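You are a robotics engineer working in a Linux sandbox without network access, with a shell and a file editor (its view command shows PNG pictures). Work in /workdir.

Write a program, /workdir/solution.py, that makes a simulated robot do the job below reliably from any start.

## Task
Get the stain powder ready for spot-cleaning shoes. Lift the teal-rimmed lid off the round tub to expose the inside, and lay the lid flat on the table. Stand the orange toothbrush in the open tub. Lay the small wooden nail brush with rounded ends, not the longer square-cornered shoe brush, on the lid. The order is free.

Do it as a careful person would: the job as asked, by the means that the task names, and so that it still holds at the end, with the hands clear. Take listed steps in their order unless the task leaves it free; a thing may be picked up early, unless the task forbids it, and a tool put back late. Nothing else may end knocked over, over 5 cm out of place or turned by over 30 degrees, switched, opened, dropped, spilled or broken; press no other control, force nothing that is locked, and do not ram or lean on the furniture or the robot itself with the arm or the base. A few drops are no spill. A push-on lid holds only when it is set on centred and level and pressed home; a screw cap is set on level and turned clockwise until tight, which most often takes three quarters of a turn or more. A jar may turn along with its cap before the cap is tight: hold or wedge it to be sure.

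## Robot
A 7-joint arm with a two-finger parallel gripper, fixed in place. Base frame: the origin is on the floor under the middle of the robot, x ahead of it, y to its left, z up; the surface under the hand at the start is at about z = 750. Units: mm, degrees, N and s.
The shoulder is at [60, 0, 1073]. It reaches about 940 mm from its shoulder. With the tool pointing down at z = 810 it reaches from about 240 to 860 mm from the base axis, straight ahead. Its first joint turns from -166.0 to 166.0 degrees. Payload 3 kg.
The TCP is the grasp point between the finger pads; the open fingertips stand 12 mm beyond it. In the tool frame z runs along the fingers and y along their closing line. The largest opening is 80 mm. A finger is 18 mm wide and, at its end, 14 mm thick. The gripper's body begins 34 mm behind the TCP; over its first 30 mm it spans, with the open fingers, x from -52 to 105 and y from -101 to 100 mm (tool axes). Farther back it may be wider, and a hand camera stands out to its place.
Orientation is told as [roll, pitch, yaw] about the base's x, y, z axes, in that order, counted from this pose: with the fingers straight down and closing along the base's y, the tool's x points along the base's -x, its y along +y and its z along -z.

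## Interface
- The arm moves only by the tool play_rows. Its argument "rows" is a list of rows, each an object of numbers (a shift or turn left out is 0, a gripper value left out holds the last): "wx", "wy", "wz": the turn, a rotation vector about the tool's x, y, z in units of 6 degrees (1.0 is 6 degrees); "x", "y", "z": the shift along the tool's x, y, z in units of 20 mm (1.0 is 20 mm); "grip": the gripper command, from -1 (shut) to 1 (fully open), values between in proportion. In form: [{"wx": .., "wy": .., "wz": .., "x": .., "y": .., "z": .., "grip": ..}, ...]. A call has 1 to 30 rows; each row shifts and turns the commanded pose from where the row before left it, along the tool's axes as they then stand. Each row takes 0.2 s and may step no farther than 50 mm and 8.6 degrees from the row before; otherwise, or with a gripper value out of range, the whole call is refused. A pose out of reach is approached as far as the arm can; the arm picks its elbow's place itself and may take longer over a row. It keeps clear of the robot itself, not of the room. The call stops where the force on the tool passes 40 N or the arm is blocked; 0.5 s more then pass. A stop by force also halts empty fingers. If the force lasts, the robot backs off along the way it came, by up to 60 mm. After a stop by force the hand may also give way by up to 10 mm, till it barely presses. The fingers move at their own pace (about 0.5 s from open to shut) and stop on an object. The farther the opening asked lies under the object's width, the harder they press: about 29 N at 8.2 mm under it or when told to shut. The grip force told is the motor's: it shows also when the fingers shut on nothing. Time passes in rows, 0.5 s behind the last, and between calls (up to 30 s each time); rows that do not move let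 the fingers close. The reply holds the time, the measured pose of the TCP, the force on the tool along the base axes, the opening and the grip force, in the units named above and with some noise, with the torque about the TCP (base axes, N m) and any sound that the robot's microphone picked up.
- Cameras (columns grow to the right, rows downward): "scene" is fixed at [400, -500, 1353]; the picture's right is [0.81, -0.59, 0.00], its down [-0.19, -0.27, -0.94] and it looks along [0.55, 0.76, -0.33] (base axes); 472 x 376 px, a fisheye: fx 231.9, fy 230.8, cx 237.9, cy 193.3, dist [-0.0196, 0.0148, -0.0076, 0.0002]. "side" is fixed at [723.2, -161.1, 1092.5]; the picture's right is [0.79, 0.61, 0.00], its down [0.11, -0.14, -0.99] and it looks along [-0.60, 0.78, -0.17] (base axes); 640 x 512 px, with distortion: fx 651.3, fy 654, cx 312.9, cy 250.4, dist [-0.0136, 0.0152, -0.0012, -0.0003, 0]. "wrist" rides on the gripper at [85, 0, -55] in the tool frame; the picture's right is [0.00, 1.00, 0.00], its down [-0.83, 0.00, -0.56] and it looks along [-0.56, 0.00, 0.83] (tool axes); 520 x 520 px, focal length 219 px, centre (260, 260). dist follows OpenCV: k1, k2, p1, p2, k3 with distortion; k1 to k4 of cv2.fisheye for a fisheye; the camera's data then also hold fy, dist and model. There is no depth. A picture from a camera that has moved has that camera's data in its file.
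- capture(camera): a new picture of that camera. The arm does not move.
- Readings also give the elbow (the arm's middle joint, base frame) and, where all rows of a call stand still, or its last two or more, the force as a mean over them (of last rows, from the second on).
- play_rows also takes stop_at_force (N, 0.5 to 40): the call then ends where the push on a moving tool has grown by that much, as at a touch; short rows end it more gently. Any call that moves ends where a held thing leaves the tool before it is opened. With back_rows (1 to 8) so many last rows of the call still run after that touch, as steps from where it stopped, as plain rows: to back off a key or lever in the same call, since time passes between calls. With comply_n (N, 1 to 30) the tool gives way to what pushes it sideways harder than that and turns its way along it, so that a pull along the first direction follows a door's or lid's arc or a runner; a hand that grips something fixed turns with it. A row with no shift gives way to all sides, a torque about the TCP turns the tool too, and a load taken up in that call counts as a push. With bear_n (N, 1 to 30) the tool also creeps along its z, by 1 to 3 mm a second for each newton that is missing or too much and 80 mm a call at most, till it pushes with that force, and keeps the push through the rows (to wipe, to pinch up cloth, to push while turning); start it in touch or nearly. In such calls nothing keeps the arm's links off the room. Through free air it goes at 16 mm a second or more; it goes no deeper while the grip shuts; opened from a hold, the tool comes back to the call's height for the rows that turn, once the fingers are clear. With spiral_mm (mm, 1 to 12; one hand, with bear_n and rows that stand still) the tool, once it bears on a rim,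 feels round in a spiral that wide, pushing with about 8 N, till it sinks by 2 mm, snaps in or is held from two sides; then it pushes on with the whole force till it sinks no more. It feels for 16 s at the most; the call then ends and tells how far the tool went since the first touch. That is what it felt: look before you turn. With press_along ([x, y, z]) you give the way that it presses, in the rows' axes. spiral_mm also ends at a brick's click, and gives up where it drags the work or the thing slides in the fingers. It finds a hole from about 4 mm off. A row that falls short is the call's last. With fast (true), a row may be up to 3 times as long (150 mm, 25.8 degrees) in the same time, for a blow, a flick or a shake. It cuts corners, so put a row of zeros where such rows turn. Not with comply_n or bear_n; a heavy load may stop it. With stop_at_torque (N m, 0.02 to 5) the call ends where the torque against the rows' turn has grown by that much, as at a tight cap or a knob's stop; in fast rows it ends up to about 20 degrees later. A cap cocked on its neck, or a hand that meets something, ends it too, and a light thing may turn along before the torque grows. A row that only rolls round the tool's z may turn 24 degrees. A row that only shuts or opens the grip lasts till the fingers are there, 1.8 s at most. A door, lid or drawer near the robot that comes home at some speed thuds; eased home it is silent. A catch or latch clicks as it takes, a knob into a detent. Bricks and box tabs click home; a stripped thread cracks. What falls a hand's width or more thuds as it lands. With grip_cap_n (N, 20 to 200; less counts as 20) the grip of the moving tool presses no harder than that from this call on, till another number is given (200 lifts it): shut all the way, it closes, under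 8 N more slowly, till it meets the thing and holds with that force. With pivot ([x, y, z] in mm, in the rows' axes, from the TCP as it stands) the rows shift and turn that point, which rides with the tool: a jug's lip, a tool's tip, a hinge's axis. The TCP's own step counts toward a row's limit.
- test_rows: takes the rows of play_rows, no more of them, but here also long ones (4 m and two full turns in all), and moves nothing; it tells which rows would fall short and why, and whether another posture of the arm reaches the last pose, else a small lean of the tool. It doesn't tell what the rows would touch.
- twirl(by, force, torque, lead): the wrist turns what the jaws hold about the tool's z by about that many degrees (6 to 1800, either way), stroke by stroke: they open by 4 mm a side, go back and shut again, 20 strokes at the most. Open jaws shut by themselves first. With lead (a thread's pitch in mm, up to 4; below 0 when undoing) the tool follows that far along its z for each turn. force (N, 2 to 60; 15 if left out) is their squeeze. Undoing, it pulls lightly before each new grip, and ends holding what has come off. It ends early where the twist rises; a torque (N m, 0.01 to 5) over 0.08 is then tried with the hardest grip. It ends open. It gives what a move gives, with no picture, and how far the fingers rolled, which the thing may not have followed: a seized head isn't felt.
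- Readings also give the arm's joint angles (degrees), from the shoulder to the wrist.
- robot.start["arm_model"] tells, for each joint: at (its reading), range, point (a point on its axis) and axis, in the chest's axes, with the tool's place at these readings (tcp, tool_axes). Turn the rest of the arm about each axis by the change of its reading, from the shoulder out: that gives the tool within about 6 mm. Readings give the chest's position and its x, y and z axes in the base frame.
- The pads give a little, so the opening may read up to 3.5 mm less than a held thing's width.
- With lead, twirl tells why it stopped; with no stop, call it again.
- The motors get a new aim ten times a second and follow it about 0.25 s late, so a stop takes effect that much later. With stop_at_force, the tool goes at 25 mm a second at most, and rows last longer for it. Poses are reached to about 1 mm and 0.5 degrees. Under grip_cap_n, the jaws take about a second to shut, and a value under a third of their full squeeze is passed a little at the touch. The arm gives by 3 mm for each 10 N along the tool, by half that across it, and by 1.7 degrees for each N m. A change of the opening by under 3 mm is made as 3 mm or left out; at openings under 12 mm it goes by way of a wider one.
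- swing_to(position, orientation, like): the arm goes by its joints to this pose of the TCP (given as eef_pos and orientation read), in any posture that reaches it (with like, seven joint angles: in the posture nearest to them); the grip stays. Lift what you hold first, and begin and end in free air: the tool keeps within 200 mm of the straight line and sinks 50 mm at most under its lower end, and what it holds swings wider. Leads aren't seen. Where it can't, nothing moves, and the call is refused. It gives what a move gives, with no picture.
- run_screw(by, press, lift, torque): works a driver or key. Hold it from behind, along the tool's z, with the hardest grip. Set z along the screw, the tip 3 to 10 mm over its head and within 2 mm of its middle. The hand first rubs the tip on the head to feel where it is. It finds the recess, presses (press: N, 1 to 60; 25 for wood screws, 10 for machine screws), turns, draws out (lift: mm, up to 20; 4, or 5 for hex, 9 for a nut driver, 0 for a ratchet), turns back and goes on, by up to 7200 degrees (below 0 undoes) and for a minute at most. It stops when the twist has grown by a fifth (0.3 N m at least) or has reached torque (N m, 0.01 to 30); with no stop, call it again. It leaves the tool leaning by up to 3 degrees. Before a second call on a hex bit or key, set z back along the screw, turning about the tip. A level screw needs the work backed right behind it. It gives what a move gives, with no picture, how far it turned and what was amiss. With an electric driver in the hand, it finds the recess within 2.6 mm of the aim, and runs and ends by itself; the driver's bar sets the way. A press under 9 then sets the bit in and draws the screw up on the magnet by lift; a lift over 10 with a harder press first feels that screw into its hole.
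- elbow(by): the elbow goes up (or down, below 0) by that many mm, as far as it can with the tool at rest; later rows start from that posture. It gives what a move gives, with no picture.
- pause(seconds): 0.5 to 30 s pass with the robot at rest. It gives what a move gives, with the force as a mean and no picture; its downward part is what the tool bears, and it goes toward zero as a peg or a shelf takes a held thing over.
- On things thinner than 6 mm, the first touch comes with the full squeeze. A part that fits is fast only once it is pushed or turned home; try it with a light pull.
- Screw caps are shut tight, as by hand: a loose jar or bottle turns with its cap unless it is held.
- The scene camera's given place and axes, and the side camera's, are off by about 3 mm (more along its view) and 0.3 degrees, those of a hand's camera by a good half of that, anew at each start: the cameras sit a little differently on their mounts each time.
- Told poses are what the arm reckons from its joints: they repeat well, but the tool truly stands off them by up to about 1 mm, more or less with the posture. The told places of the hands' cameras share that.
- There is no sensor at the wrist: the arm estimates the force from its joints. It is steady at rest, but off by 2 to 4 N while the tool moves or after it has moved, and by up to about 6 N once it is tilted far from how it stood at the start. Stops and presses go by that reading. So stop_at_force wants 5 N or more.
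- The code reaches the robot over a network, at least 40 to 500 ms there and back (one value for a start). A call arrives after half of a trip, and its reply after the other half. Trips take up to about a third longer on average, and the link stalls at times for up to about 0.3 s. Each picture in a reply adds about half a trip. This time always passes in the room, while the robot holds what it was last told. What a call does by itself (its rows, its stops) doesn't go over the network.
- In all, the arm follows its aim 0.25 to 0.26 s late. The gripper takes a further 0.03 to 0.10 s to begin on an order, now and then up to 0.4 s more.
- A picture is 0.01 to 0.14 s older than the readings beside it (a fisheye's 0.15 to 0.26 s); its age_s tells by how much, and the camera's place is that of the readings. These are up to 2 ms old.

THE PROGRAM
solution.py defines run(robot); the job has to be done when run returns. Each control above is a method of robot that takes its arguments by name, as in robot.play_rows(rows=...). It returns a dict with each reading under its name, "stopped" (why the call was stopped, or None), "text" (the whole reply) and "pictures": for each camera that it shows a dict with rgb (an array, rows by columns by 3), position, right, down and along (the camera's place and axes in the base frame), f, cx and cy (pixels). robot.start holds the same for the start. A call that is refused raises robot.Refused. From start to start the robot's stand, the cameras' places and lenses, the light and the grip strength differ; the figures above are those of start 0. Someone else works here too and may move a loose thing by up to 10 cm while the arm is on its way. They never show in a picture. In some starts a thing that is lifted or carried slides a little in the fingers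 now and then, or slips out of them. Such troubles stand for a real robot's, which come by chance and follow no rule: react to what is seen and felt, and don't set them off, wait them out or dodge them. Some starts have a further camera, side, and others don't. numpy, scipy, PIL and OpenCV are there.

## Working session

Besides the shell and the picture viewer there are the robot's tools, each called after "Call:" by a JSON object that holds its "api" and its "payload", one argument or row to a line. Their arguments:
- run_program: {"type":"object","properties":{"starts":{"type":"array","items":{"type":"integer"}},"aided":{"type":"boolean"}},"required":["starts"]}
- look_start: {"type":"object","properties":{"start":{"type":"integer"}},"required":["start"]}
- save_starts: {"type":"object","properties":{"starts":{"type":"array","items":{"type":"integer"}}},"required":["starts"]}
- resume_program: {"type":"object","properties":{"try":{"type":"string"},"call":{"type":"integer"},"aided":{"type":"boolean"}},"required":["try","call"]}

Start 0 reads:
time_s: 0.0
eef_pos: [195.2, 391.6, 1100.9]
orientation: [0.1, 0.0, 0.0]
wrist_force: [0.0, 0.0, 0.0]
wrist_torque: [0.0, 0.0, 0.0]
gripper_width: 79.9
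finger_force: 0.0
joint angles: [70.4, -24.7, 0.5, 139.6, 0.3, 65.0, 70.7]
elbow: [40.1, -53.9, 1394.9]
chest position: [-0.1, 0.1, 1073.1]
chest axes: [[1.0, 0.0, 0.0], [0.0, 1.0, 0.0], [0.0, 0.0, 1.0]]
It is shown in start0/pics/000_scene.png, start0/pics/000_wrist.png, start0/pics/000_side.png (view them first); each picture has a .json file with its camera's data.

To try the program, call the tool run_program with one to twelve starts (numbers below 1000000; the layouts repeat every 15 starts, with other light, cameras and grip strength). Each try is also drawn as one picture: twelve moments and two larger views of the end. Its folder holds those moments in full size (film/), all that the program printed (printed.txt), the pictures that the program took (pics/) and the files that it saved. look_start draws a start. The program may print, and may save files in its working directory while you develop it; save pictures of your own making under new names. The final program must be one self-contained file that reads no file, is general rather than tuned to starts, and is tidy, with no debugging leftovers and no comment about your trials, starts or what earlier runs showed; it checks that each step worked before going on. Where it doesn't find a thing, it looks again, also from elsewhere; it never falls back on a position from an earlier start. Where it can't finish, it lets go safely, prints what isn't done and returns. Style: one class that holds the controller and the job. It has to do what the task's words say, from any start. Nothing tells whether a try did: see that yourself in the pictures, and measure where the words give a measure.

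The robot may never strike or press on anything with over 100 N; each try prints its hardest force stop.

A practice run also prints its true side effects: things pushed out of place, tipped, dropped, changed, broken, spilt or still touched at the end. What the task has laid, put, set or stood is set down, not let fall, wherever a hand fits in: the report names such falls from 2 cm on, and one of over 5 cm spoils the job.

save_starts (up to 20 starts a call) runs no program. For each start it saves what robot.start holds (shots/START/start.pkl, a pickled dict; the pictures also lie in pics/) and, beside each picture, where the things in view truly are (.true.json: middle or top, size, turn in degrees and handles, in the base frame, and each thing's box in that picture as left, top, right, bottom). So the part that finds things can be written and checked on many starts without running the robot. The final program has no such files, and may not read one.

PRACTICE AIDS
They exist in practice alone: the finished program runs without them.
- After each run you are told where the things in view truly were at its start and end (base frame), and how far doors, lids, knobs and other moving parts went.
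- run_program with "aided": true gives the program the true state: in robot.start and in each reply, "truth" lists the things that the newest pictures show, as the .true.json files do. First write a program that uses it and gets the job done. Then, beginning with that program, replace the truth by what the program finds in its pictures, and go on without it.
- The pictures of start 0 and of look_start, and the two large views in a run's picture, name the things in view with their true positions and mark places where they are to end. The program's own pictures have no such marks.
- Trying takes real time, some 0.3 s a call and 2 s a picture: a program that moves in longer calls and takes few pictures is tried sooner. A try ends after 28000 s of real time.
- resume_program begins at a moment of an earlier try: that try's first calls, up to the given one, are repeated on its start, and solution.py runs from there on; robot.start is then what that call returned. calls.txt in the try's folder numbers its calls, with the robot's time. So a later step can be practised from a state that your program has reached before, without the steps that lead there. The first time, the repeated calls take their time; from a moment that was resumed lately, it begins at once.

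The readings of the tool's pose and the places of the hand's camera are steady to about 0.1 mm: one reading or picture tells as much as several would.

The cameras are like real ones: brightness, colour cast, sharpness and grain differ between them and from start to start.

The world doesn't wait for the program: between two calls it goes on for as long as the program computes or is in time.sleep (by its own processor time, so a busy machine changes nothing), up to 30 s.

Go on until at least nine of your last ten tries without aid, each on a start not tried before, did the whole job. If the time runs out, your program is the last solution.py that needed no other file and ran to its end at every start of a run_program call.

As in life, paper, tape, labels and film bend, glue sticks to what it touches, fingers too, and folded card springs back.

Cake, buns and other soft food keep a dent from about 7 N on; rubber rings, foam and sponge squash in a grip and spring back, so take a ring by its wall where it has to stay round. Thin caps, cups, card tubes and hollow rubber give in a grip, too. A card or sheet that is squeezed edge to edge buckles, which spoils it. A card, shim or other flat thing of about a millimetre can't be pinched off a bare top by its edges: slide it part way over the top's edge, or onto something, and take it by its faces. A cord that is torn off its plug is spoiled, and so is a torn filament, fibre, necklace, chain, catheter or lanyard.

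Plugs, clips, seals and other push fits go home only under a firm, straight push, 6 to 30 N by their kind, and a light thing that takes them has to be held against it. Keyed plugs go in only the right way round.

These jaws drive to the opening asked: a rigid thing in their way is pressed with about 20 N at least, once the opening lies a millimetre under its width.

```bash
cd /workdir && ls -laR . | head -50 && cat start0/pics/*.json && nproc && free -g && python3 -V
```

```text
.:
total 16
drwxr-xr-x  4 agent agent 4096 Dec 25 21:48 .
drwxr-xr-x 22 root  root  4096 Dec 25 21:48 ..
drwxr-xr-x  2 agent agent 4096 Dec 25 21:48 pics
drwxr-xr-x  3 agent agent 4096 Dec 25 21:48 start0

./pics:
total 8
drwxr-xr-x 2 agent agent 4096 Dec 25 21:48 .
drwxr-xr-x 4 agent agent 4096 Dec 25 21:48 ..

./start0:
total 12
drwxr-xr-x 3 agent agent 4096 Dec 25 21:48 .
drwxr-xr-x 4 agent agent 4096 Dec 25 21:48 ..
drwxr-xr-x 2 agent agent 4096 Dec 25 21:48 pics

./start0/pics:
total 1112
drwxr-xr-x 2 agent agent   4096 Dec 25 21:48 .
drwxr-xr-x 3 agent agent   4096 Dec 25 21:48 ..
-rw-r--r-- 1 agent agent    274 Jan  1  1970 000_scene.json
-rw-r--r-- 1 agent agent 223395 Jan  1  1970 000_scene.png
-rw-r--r-- 1 agent agent    274 Jan  1  1970 000_side.json
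-rw-r--r-- 1 agent agent 473057 Jan  1  1970 000_side.png
-rw-r--r-- 1 agent agent    193 Jan  1  1970 000_wrist.json
-rw-r--r-- 1 agent agent 416684 Jan  1  1970 000_wrist.png
{"position": [400.0, -500.0, 1353.0], "right": [0.8097, -0.5868, 0.0], "down": [-0.1949, -0.2689, -0.9433], "along": [0.5535, 0.7638, -0.3321], "f": 231.9, "cx": 237.9, "cy": 193.3, "fy": 230.8, "dist": [-0.0196, 0.0148, -0.0076, 0.0002], "model": "fisheye", "age_s": 0.192}{"position": [723.2, -161.1, 1092.5], "right": [0.7911, 0.6117, 0.0], "down": [0.1052, -0.136, -0.9851], "along": [-0.6026, 0.7793, -0.172], "f": 651.3, "cx": 312.9, "cy": 250.4, "fy": 654.0, "dist": [-0.0136, 0.0152, -0.0012, -0.0003, 0], "model": "radial", "age_s": 0.026}{"position": [111.4, 390.9, 1155.2], "right": [0.0004, 1.0, 0.0034], "down": [0.8275, -0.0022, 0.5614], "along": [0.5614, 0.0026, -0.8275], "f": 219.0, "cx": 260.0, "cy": 260.0, "age_s": 0.052}2
               total        used        free      shared  buff/cache   available
Mem:               3           0           3           0           0           3
Swap:              0           0           0
Python 3.13.15
```

View /workdir/start0/pics/000_scene.png

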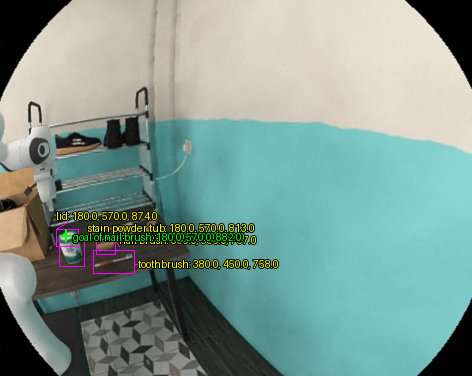

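View /workdir/start0/pics/000_wrist.png

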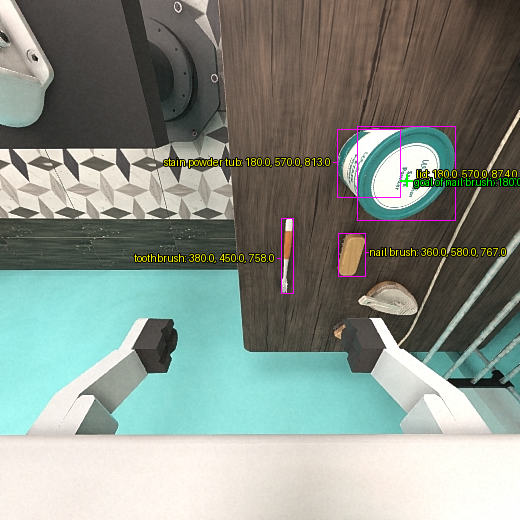

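View /workdir/start0/pics/000_side.png

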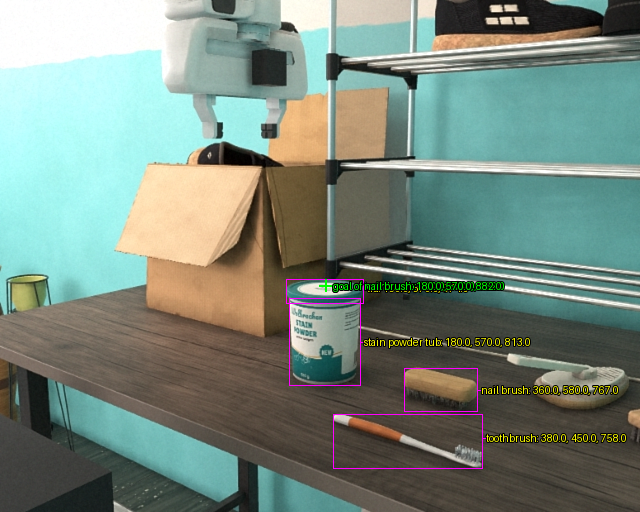

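Call:
{"api": "save_starts", "payload": {
  "starts": [0,1,2,3,4,5,6,7,8,9,10,11,12,13,14,15,16,17,18,19]
}}

```text
shots/0: start.pkl, pics/000_scene.true.json, pics/000_wrist.true.json, pics/000_side.true.json
shots/1: start.pkl, pics/000_scene.true.json, pics/000_wrist.true.json, pics/000_side.true.json
shots/2: start.pkl, pics/000_scene.true.json, pics/000_wrist.true.json, pics/000_side.true.json
shots/3: start.pkl, pics/000_scene.true.json, pics/000_wrist.true.json, pics/000_side.true.json
shots/4: start.pkl, pics/000_scene.true.json, pics/000_wrist.true.json, pics/000_side.true.json
shots/5: start.pkl, pics/000_scene.true.json, pics/000_wrist.true.json, pics/000_side.true.json
shots/6: start.pkl, pics/000_scene.true.json, pics/000_wrist.true.json, pics/000_side.true.json
shots/7: start.pkl, pics/000_scene.true.json, pics/000_wrist.true.json, pics/000_side.true.json
shots/8: start.pkl, pics/000_scene.true.json, pics/000_wrist.true.json, pics/000_side.true.json
shots/9: start.pkl, pics/000_scene.true.json, pics/000_wrist.true.json, pics/000_side.true.json
shots/10: start.pkl, pics/000_scene.true.json, pics/000_wrist.true.json, pics/000_side.true.json
shots/11: start.pkl, pics/000_scene.true.json, pics/000_wrist.true.json, pics/000_side.true.json
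shots/12: start.pkl, pics/000_scene.true.json, pics/000_wrist.true.json, pics/000_side.true.json
shots/13: start.pkl, pics/000_scene.true.json, pics/000_wrist.true.json, pics/000_side.true.json
shots/14: start.pkl, pics/000_scene.true.json, pics/000_wrist.true.json, pics/000_side.true.json
shots/15: start.pkl, pics/000_scene.true.json, pics/000_wrist.true.json, pics/000_side.true.json
shots/16: start.pkl, pics/000_scene.true.json, pics/000_wrist.true.json, pics/000_side.true.json
shots/17: start.pkl, pics/000_scene.true.json, pics/000_wrist.true.json, pics/000_side.true.json
shots/18: start.pkl, pics/000_scene.true.json, pics/000_wrist.true.json, pics/000_side.true.json
shots/19: start.pkl, pics/000_scene.true.json, pics/000_wrist.true.json, pics/000_side.true.json
```

```bash
cd /workdir && ls -R shots/0 && for f in shots/0/pics/*.true.json; do echo $f; cat $f; echo; done; python3 -c "
import pickle
d=pickle.load(open('shots/0/start.pkl','rb'))
for k,v in d.items():
    if k=='pictures':
        for c,p in v.items():
            print(c,{kk:(vv if kk!='rgb' else vv.shape) for kk,vv in p.items()})
    else: print(k,v)
"; python3 -c "import cv2,scipy,numpy,PIL;print(cv2.__version__,scipy.__version__,numpy.__version__)"; pip list 2>/dev/null
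```

```text
shots/0:
pics
start.pkl

shots/0/pics:
000_scene.json
000_scene.png
000_scene.true.json
000_side.json
000_side.png
000_side.true.json
000_wrist.json
000_wrist.png
000_wrist.true.json
shots/0/pics/000_scene.true.json
{"time_s": 0.0, "things": [{"name": "stain powder tub", "centre": [180.0, 570.0, 813.0], "size": [104.0, 104.0, 125.0], "yaw": 0.0, "tilt": 0, "foot_top_z": [750.0, 875.0], "box": [59, 235, 84, 266]}, {"name": "toothbrush", "centre": [380.0, 450.0, 758.0], "size": [190.0, 15.0, 17.0], "yaw": 0.0, "tilt": 0, "foot_top_z": [750.0, 767.0], "handles": [[342.0, 450.0, 754.0]], "box": [93, 250, 134, 273]}, {"name": "nail brush", "centre": [360.0, 580.0, 767.0], "size": [95.0, 36.0, 34.0], "yaw": 0.0, "tilt": 0, "foot_top_z": [750.0, 784.0], "box": [96, 239, 115, 254]}, {"name": "lid", "centre": [180.0, 570.0, 874.0], "size": [112.0, 112.0, 10.0], "yaw": 0.0, "tilt": 0, "foot_top_z": [869.0, 879.0], "box": [56, 229, 78, 246]}]}
shots/0/pics/000_side.true.json
{"time_s": 0.0, "things": [{"name": "stain powder tub", "centre": [180.0, 570.0, 813.0], "size": [104.0, 104.0, 125.0], "yaw": 0.0, "tilt": 0, "foot_top_z": [750.0, 875.0], "box": [289, 298, 360, 385]}, {"name": "toothbrush", "centre": [380.0, 450.0, 758.0], "size": [190.0, 15.0, 17.0], "yaw": 0.0, "tilt": 0, "foot_top_z": [750.0, 767.0], "handles": [[342.0, 450.0, 754.0]], "box": [333, 414, 482, 468]}, {"name": "nail brush", "centre": [360.0, 580.0, 767.0], "size": [95.0, 36.0, 34.0], "yaw": 0.0, "tilt": 0, "foot_top_z": [750.0, 784.0], "box": [404, 368, 477, 411]}, {"name": "lid", "centre": [180.0, 570.0, 874.0], "size": [112.0, 112.0, 10.0], "yaw": 0.0, "tilt": 0, "foot_top_z": [869.0, 879.0], "box": [286, 279, 363, 303]}]}
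shots/0/pics/000_wrist.true.json
{"time_s": 0.0, "things": [{"name": "stain powder tub", "centre": [180.0, 570.0, 813.0], "size": [104.0, 104.0, 125.0], "yaw": 0.0, "tilt": 0, "foot_top_z": [750.0, 875.0], "box": [337, 129, 400, 197]}, {"name": "toothbrush", "centre": [380.0, 450.0, 758.0], "size": [190.0, 15.0, 17.0], "yaw": 0.0, "tilt": 0, "foot_top_z": [750.0, 767.0], "handles": [[342.0, 450.0, 754.0]], "box": [281, 218, 293, 293]}, {"name": "nail brush", "centre": [360.0, 580.0, 767.0], "size": [95.0, 36.0, 34.0], "yaw": 0.0, "tilt": 0, "foot_top_z": [750.0, 784.0], "box": [338, 233, 365, 276]}, {"name": "lid", "centre": [180.0, 570.0, 874.0], "size": [112.0, 112.0, 10.0], "yaw": 0.0, "tilt": 0, "foot_top_z": [869.0, 879.0], "box": [357, 126, 455, 220]}]}
stopped None
text time_s: 0.0
eef_pos: [195.2, 391.6, 1100.9]
orientation: [0.1, 0.0, 0.0]
wrist_force: [0.0, 0.0, 0.0]
wrist_torque: [0.0, 0.0, 0.0]
gripper_width: 79.9
finger_force: 0.0
joint angles: [70.4, -24.7, 0.5, 139.6, 0.3, 65.0, 70.7]
elbow: [40.1, -53.9, 1394.9]
chest position: [-0.1, 0.1, 1073.1]
chest axes: [[1.0, 0.0, 0.0], [0.0, 1.0, 0.0], [0.0, 0.0, 1.0]]
time_s 0.0
eef_pos [195.2, 391.6, 1100.9]
orientation [0.1, 0.0, 0.0]
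wrist_force [0.0, 0.0, 0.0]
wrist_torque [0.0, 0.0, 0.0]
gripper_width 79.9
finger_force 0.0
joint angles [70.4, -24.7, 0.5, 139.6, 0.3, 65.0, 70.7]
elbow [40.1, -53.9, 1394.9]
chest position [-0.1, 0.1, 1073.1]
chest axes [[1.0, 0.0, 0.0], [0.0, 1.0, 0.0], [0.0, 0.0, 1.0]]
scene {'position': array([ 400., -500., 1353.]), 'right': array([ 0.8097, -0.5868,  0.    ]), 'down': array([-0.1949, -0.2689, -0.9433]), 'along': array([ 0.5535,  0.7638, -0.3321]), 'f': 231.9, 'cx': 237.9, 'cy': 193.3, 'fy': 230.8, 'dist': array([-0.0196,  0.0148, -0.0076,  0.0002]), 'model': 'fisheye', 'age_s': 0.192, 'rgb': (376, 472, 3)}
wrist {'position': array([ 111.4,  390.9, 1155.2]), 'right': array([4.0e-04, 1.0e+00, 3.4e-03]), 'down': array([ 0.8275, -0.0022,  0.5614]), 'along': array([ 0.5614,  0.0026, -0.8275]), 'f': 219.0, 'cx': 260.0, 'cy': 260.0, 'age_s': 0.052, 'rgb': (520, 520, 3)}
side {'position': array([ 723.2, -161.1, 1092.5]), 'right': array([0.7911, 0.6117, 0.    ]), 'down': array([ 0.1052, -0.136 , -0.9851]), 'along': array([-0.6026,  0.7793, -0.172 ]), 'f': 651.3, 'cx': 312.9, 'cy': 250.4, 'fy': 654.0, 'dist': array([-0.0136,  0.0152, -0.0012, -0.0003,  0.    ]), 'model': 'radial', 'age_s': 0.026, 'rgb': (512, 640, 3)}
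arm_model {'at': [70.35, -24.73, 0.51, 139.62, 0.33, 65.01, 70.69], 'range': [[-164.0, 164.0], [-99.0, 99.0], [-164.0, 164.0], [6.0, 174.0], [-164.0, 164.0], [-33.0, 179.0], [-209.0, 119.0]], 'point': [[60.0, 0.0, 0.0], [60.0, 0.0, 0.0], [15.6, -124.5, 287.0], [40.0, -53.7, 321.5], [166.2, 308.0, 234.7], [166.2, 308.0, 234.7], [195.2, 391.3, 127.9]], 'axis': [[0.0, 0.0, 1.0], [-0.9418, 0.3362, 0.0], [-0.1407, -0.394, 0.9083], [-0.9445, 0.3285, -0.0037], [0.2995, 0.8562, -0.4209], [-0.9437, 0.3308, 0.0015], [-0.0008, 0.0022, -1.0]], 'slides': [False, False, False, False, False, False, False], 'tcp': [195.1, 391.5, 27.9], 'tool_axes': [[-1.0, 0.0002, 0.0008], [0.0002, 1.0, 0.0022], [-0.0008, 0.0022, -1.0]]}
4.12.0 1.16.1 2.3.5
```

```bash
cd /workdir && python3 -c "
import pickle,json,glob
for s in range(20):
    d=pickle.load(open(f'shots/{s}/start.pkl','rb'))
    print(s,d['eef_pos'],d['orientation'],d['chest position'],d['joint angles'],list(d['pictures']))
    seen={}
    for f in glob.glob(f'shots/{s}/pics/*.true.json'):
        for t in json.load(open(f))['things']:
            seen[t['name']]=t
    for n,t in sorted(seen.items()):
        print('    ',n,t['centre'],t['size'],t['yaw'],t['tilt'],t['foot_top_z'],t.get('handles'))
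"
python3 -c "
import cv2,numpy as np
for cam,sz in (('wrist',(400,400)),('side',(400,320)),('scene',(400,320))):
    ims=[cv2.resize(cv2.imread(f'/workdir/shots/{s}/pics/000_{cam}.png'),sz,interpolation=cv2.INTER_AREA) for s in range(20)]
    cv2.imwrite(f'/tmp/m_{cam}.png',np.vstack([np.hstack(ims[i*5:i*5+5]) for i in range(4)]))
"
```

```text
0 [195.2, 391.6, 1100.9] [0.1, 0.0, 0.0] [-0.1, 0.1, 1073.1] [70.4, -24.7, 0.5, 139.6, 0.3, 65.0, 70.7] ['scene', 'wrist', 'side']
     lid [180.0, 570.0, 874.0] [112.0, 112.0, 10.0] 0.0 0 [869.0, 879.0] None
     nail brush [360.0, 580.0, 767.0] [95.0, 36.0, 34.0] 0.0 0 [750.0, 784.0] None
     stain powder tub [180.0, 570.0, 813.0] [104.0, 104.0, 125.0] 0.0 0 [750.0, 875.0] None
     toothbrush [380.0, 450.0, 758.0] [190.0, 15.0, 17.0] 0.0 0 [750.0, 767.0] [[342.0, 450.0, 754.0]]
1 [51.5, 470.6, 1192.1] [0.0, 0.0, -0.1] [0.1, -0.1, 1073.0] [56.8, -19.3, 29.5, 118.4, 9.5, 78.6, 83.0] ['scene', 'wrist', 'side']Traceback (most recent call last):
  File "<string>", line 11, in <module>
    print('    ',n,t['centre'],t['size'],t['yaw'],t['tilt'],t['foot_top_z'],t.get('handles'))
                               ~^^^^^^^^
KeyError: 'size'
```

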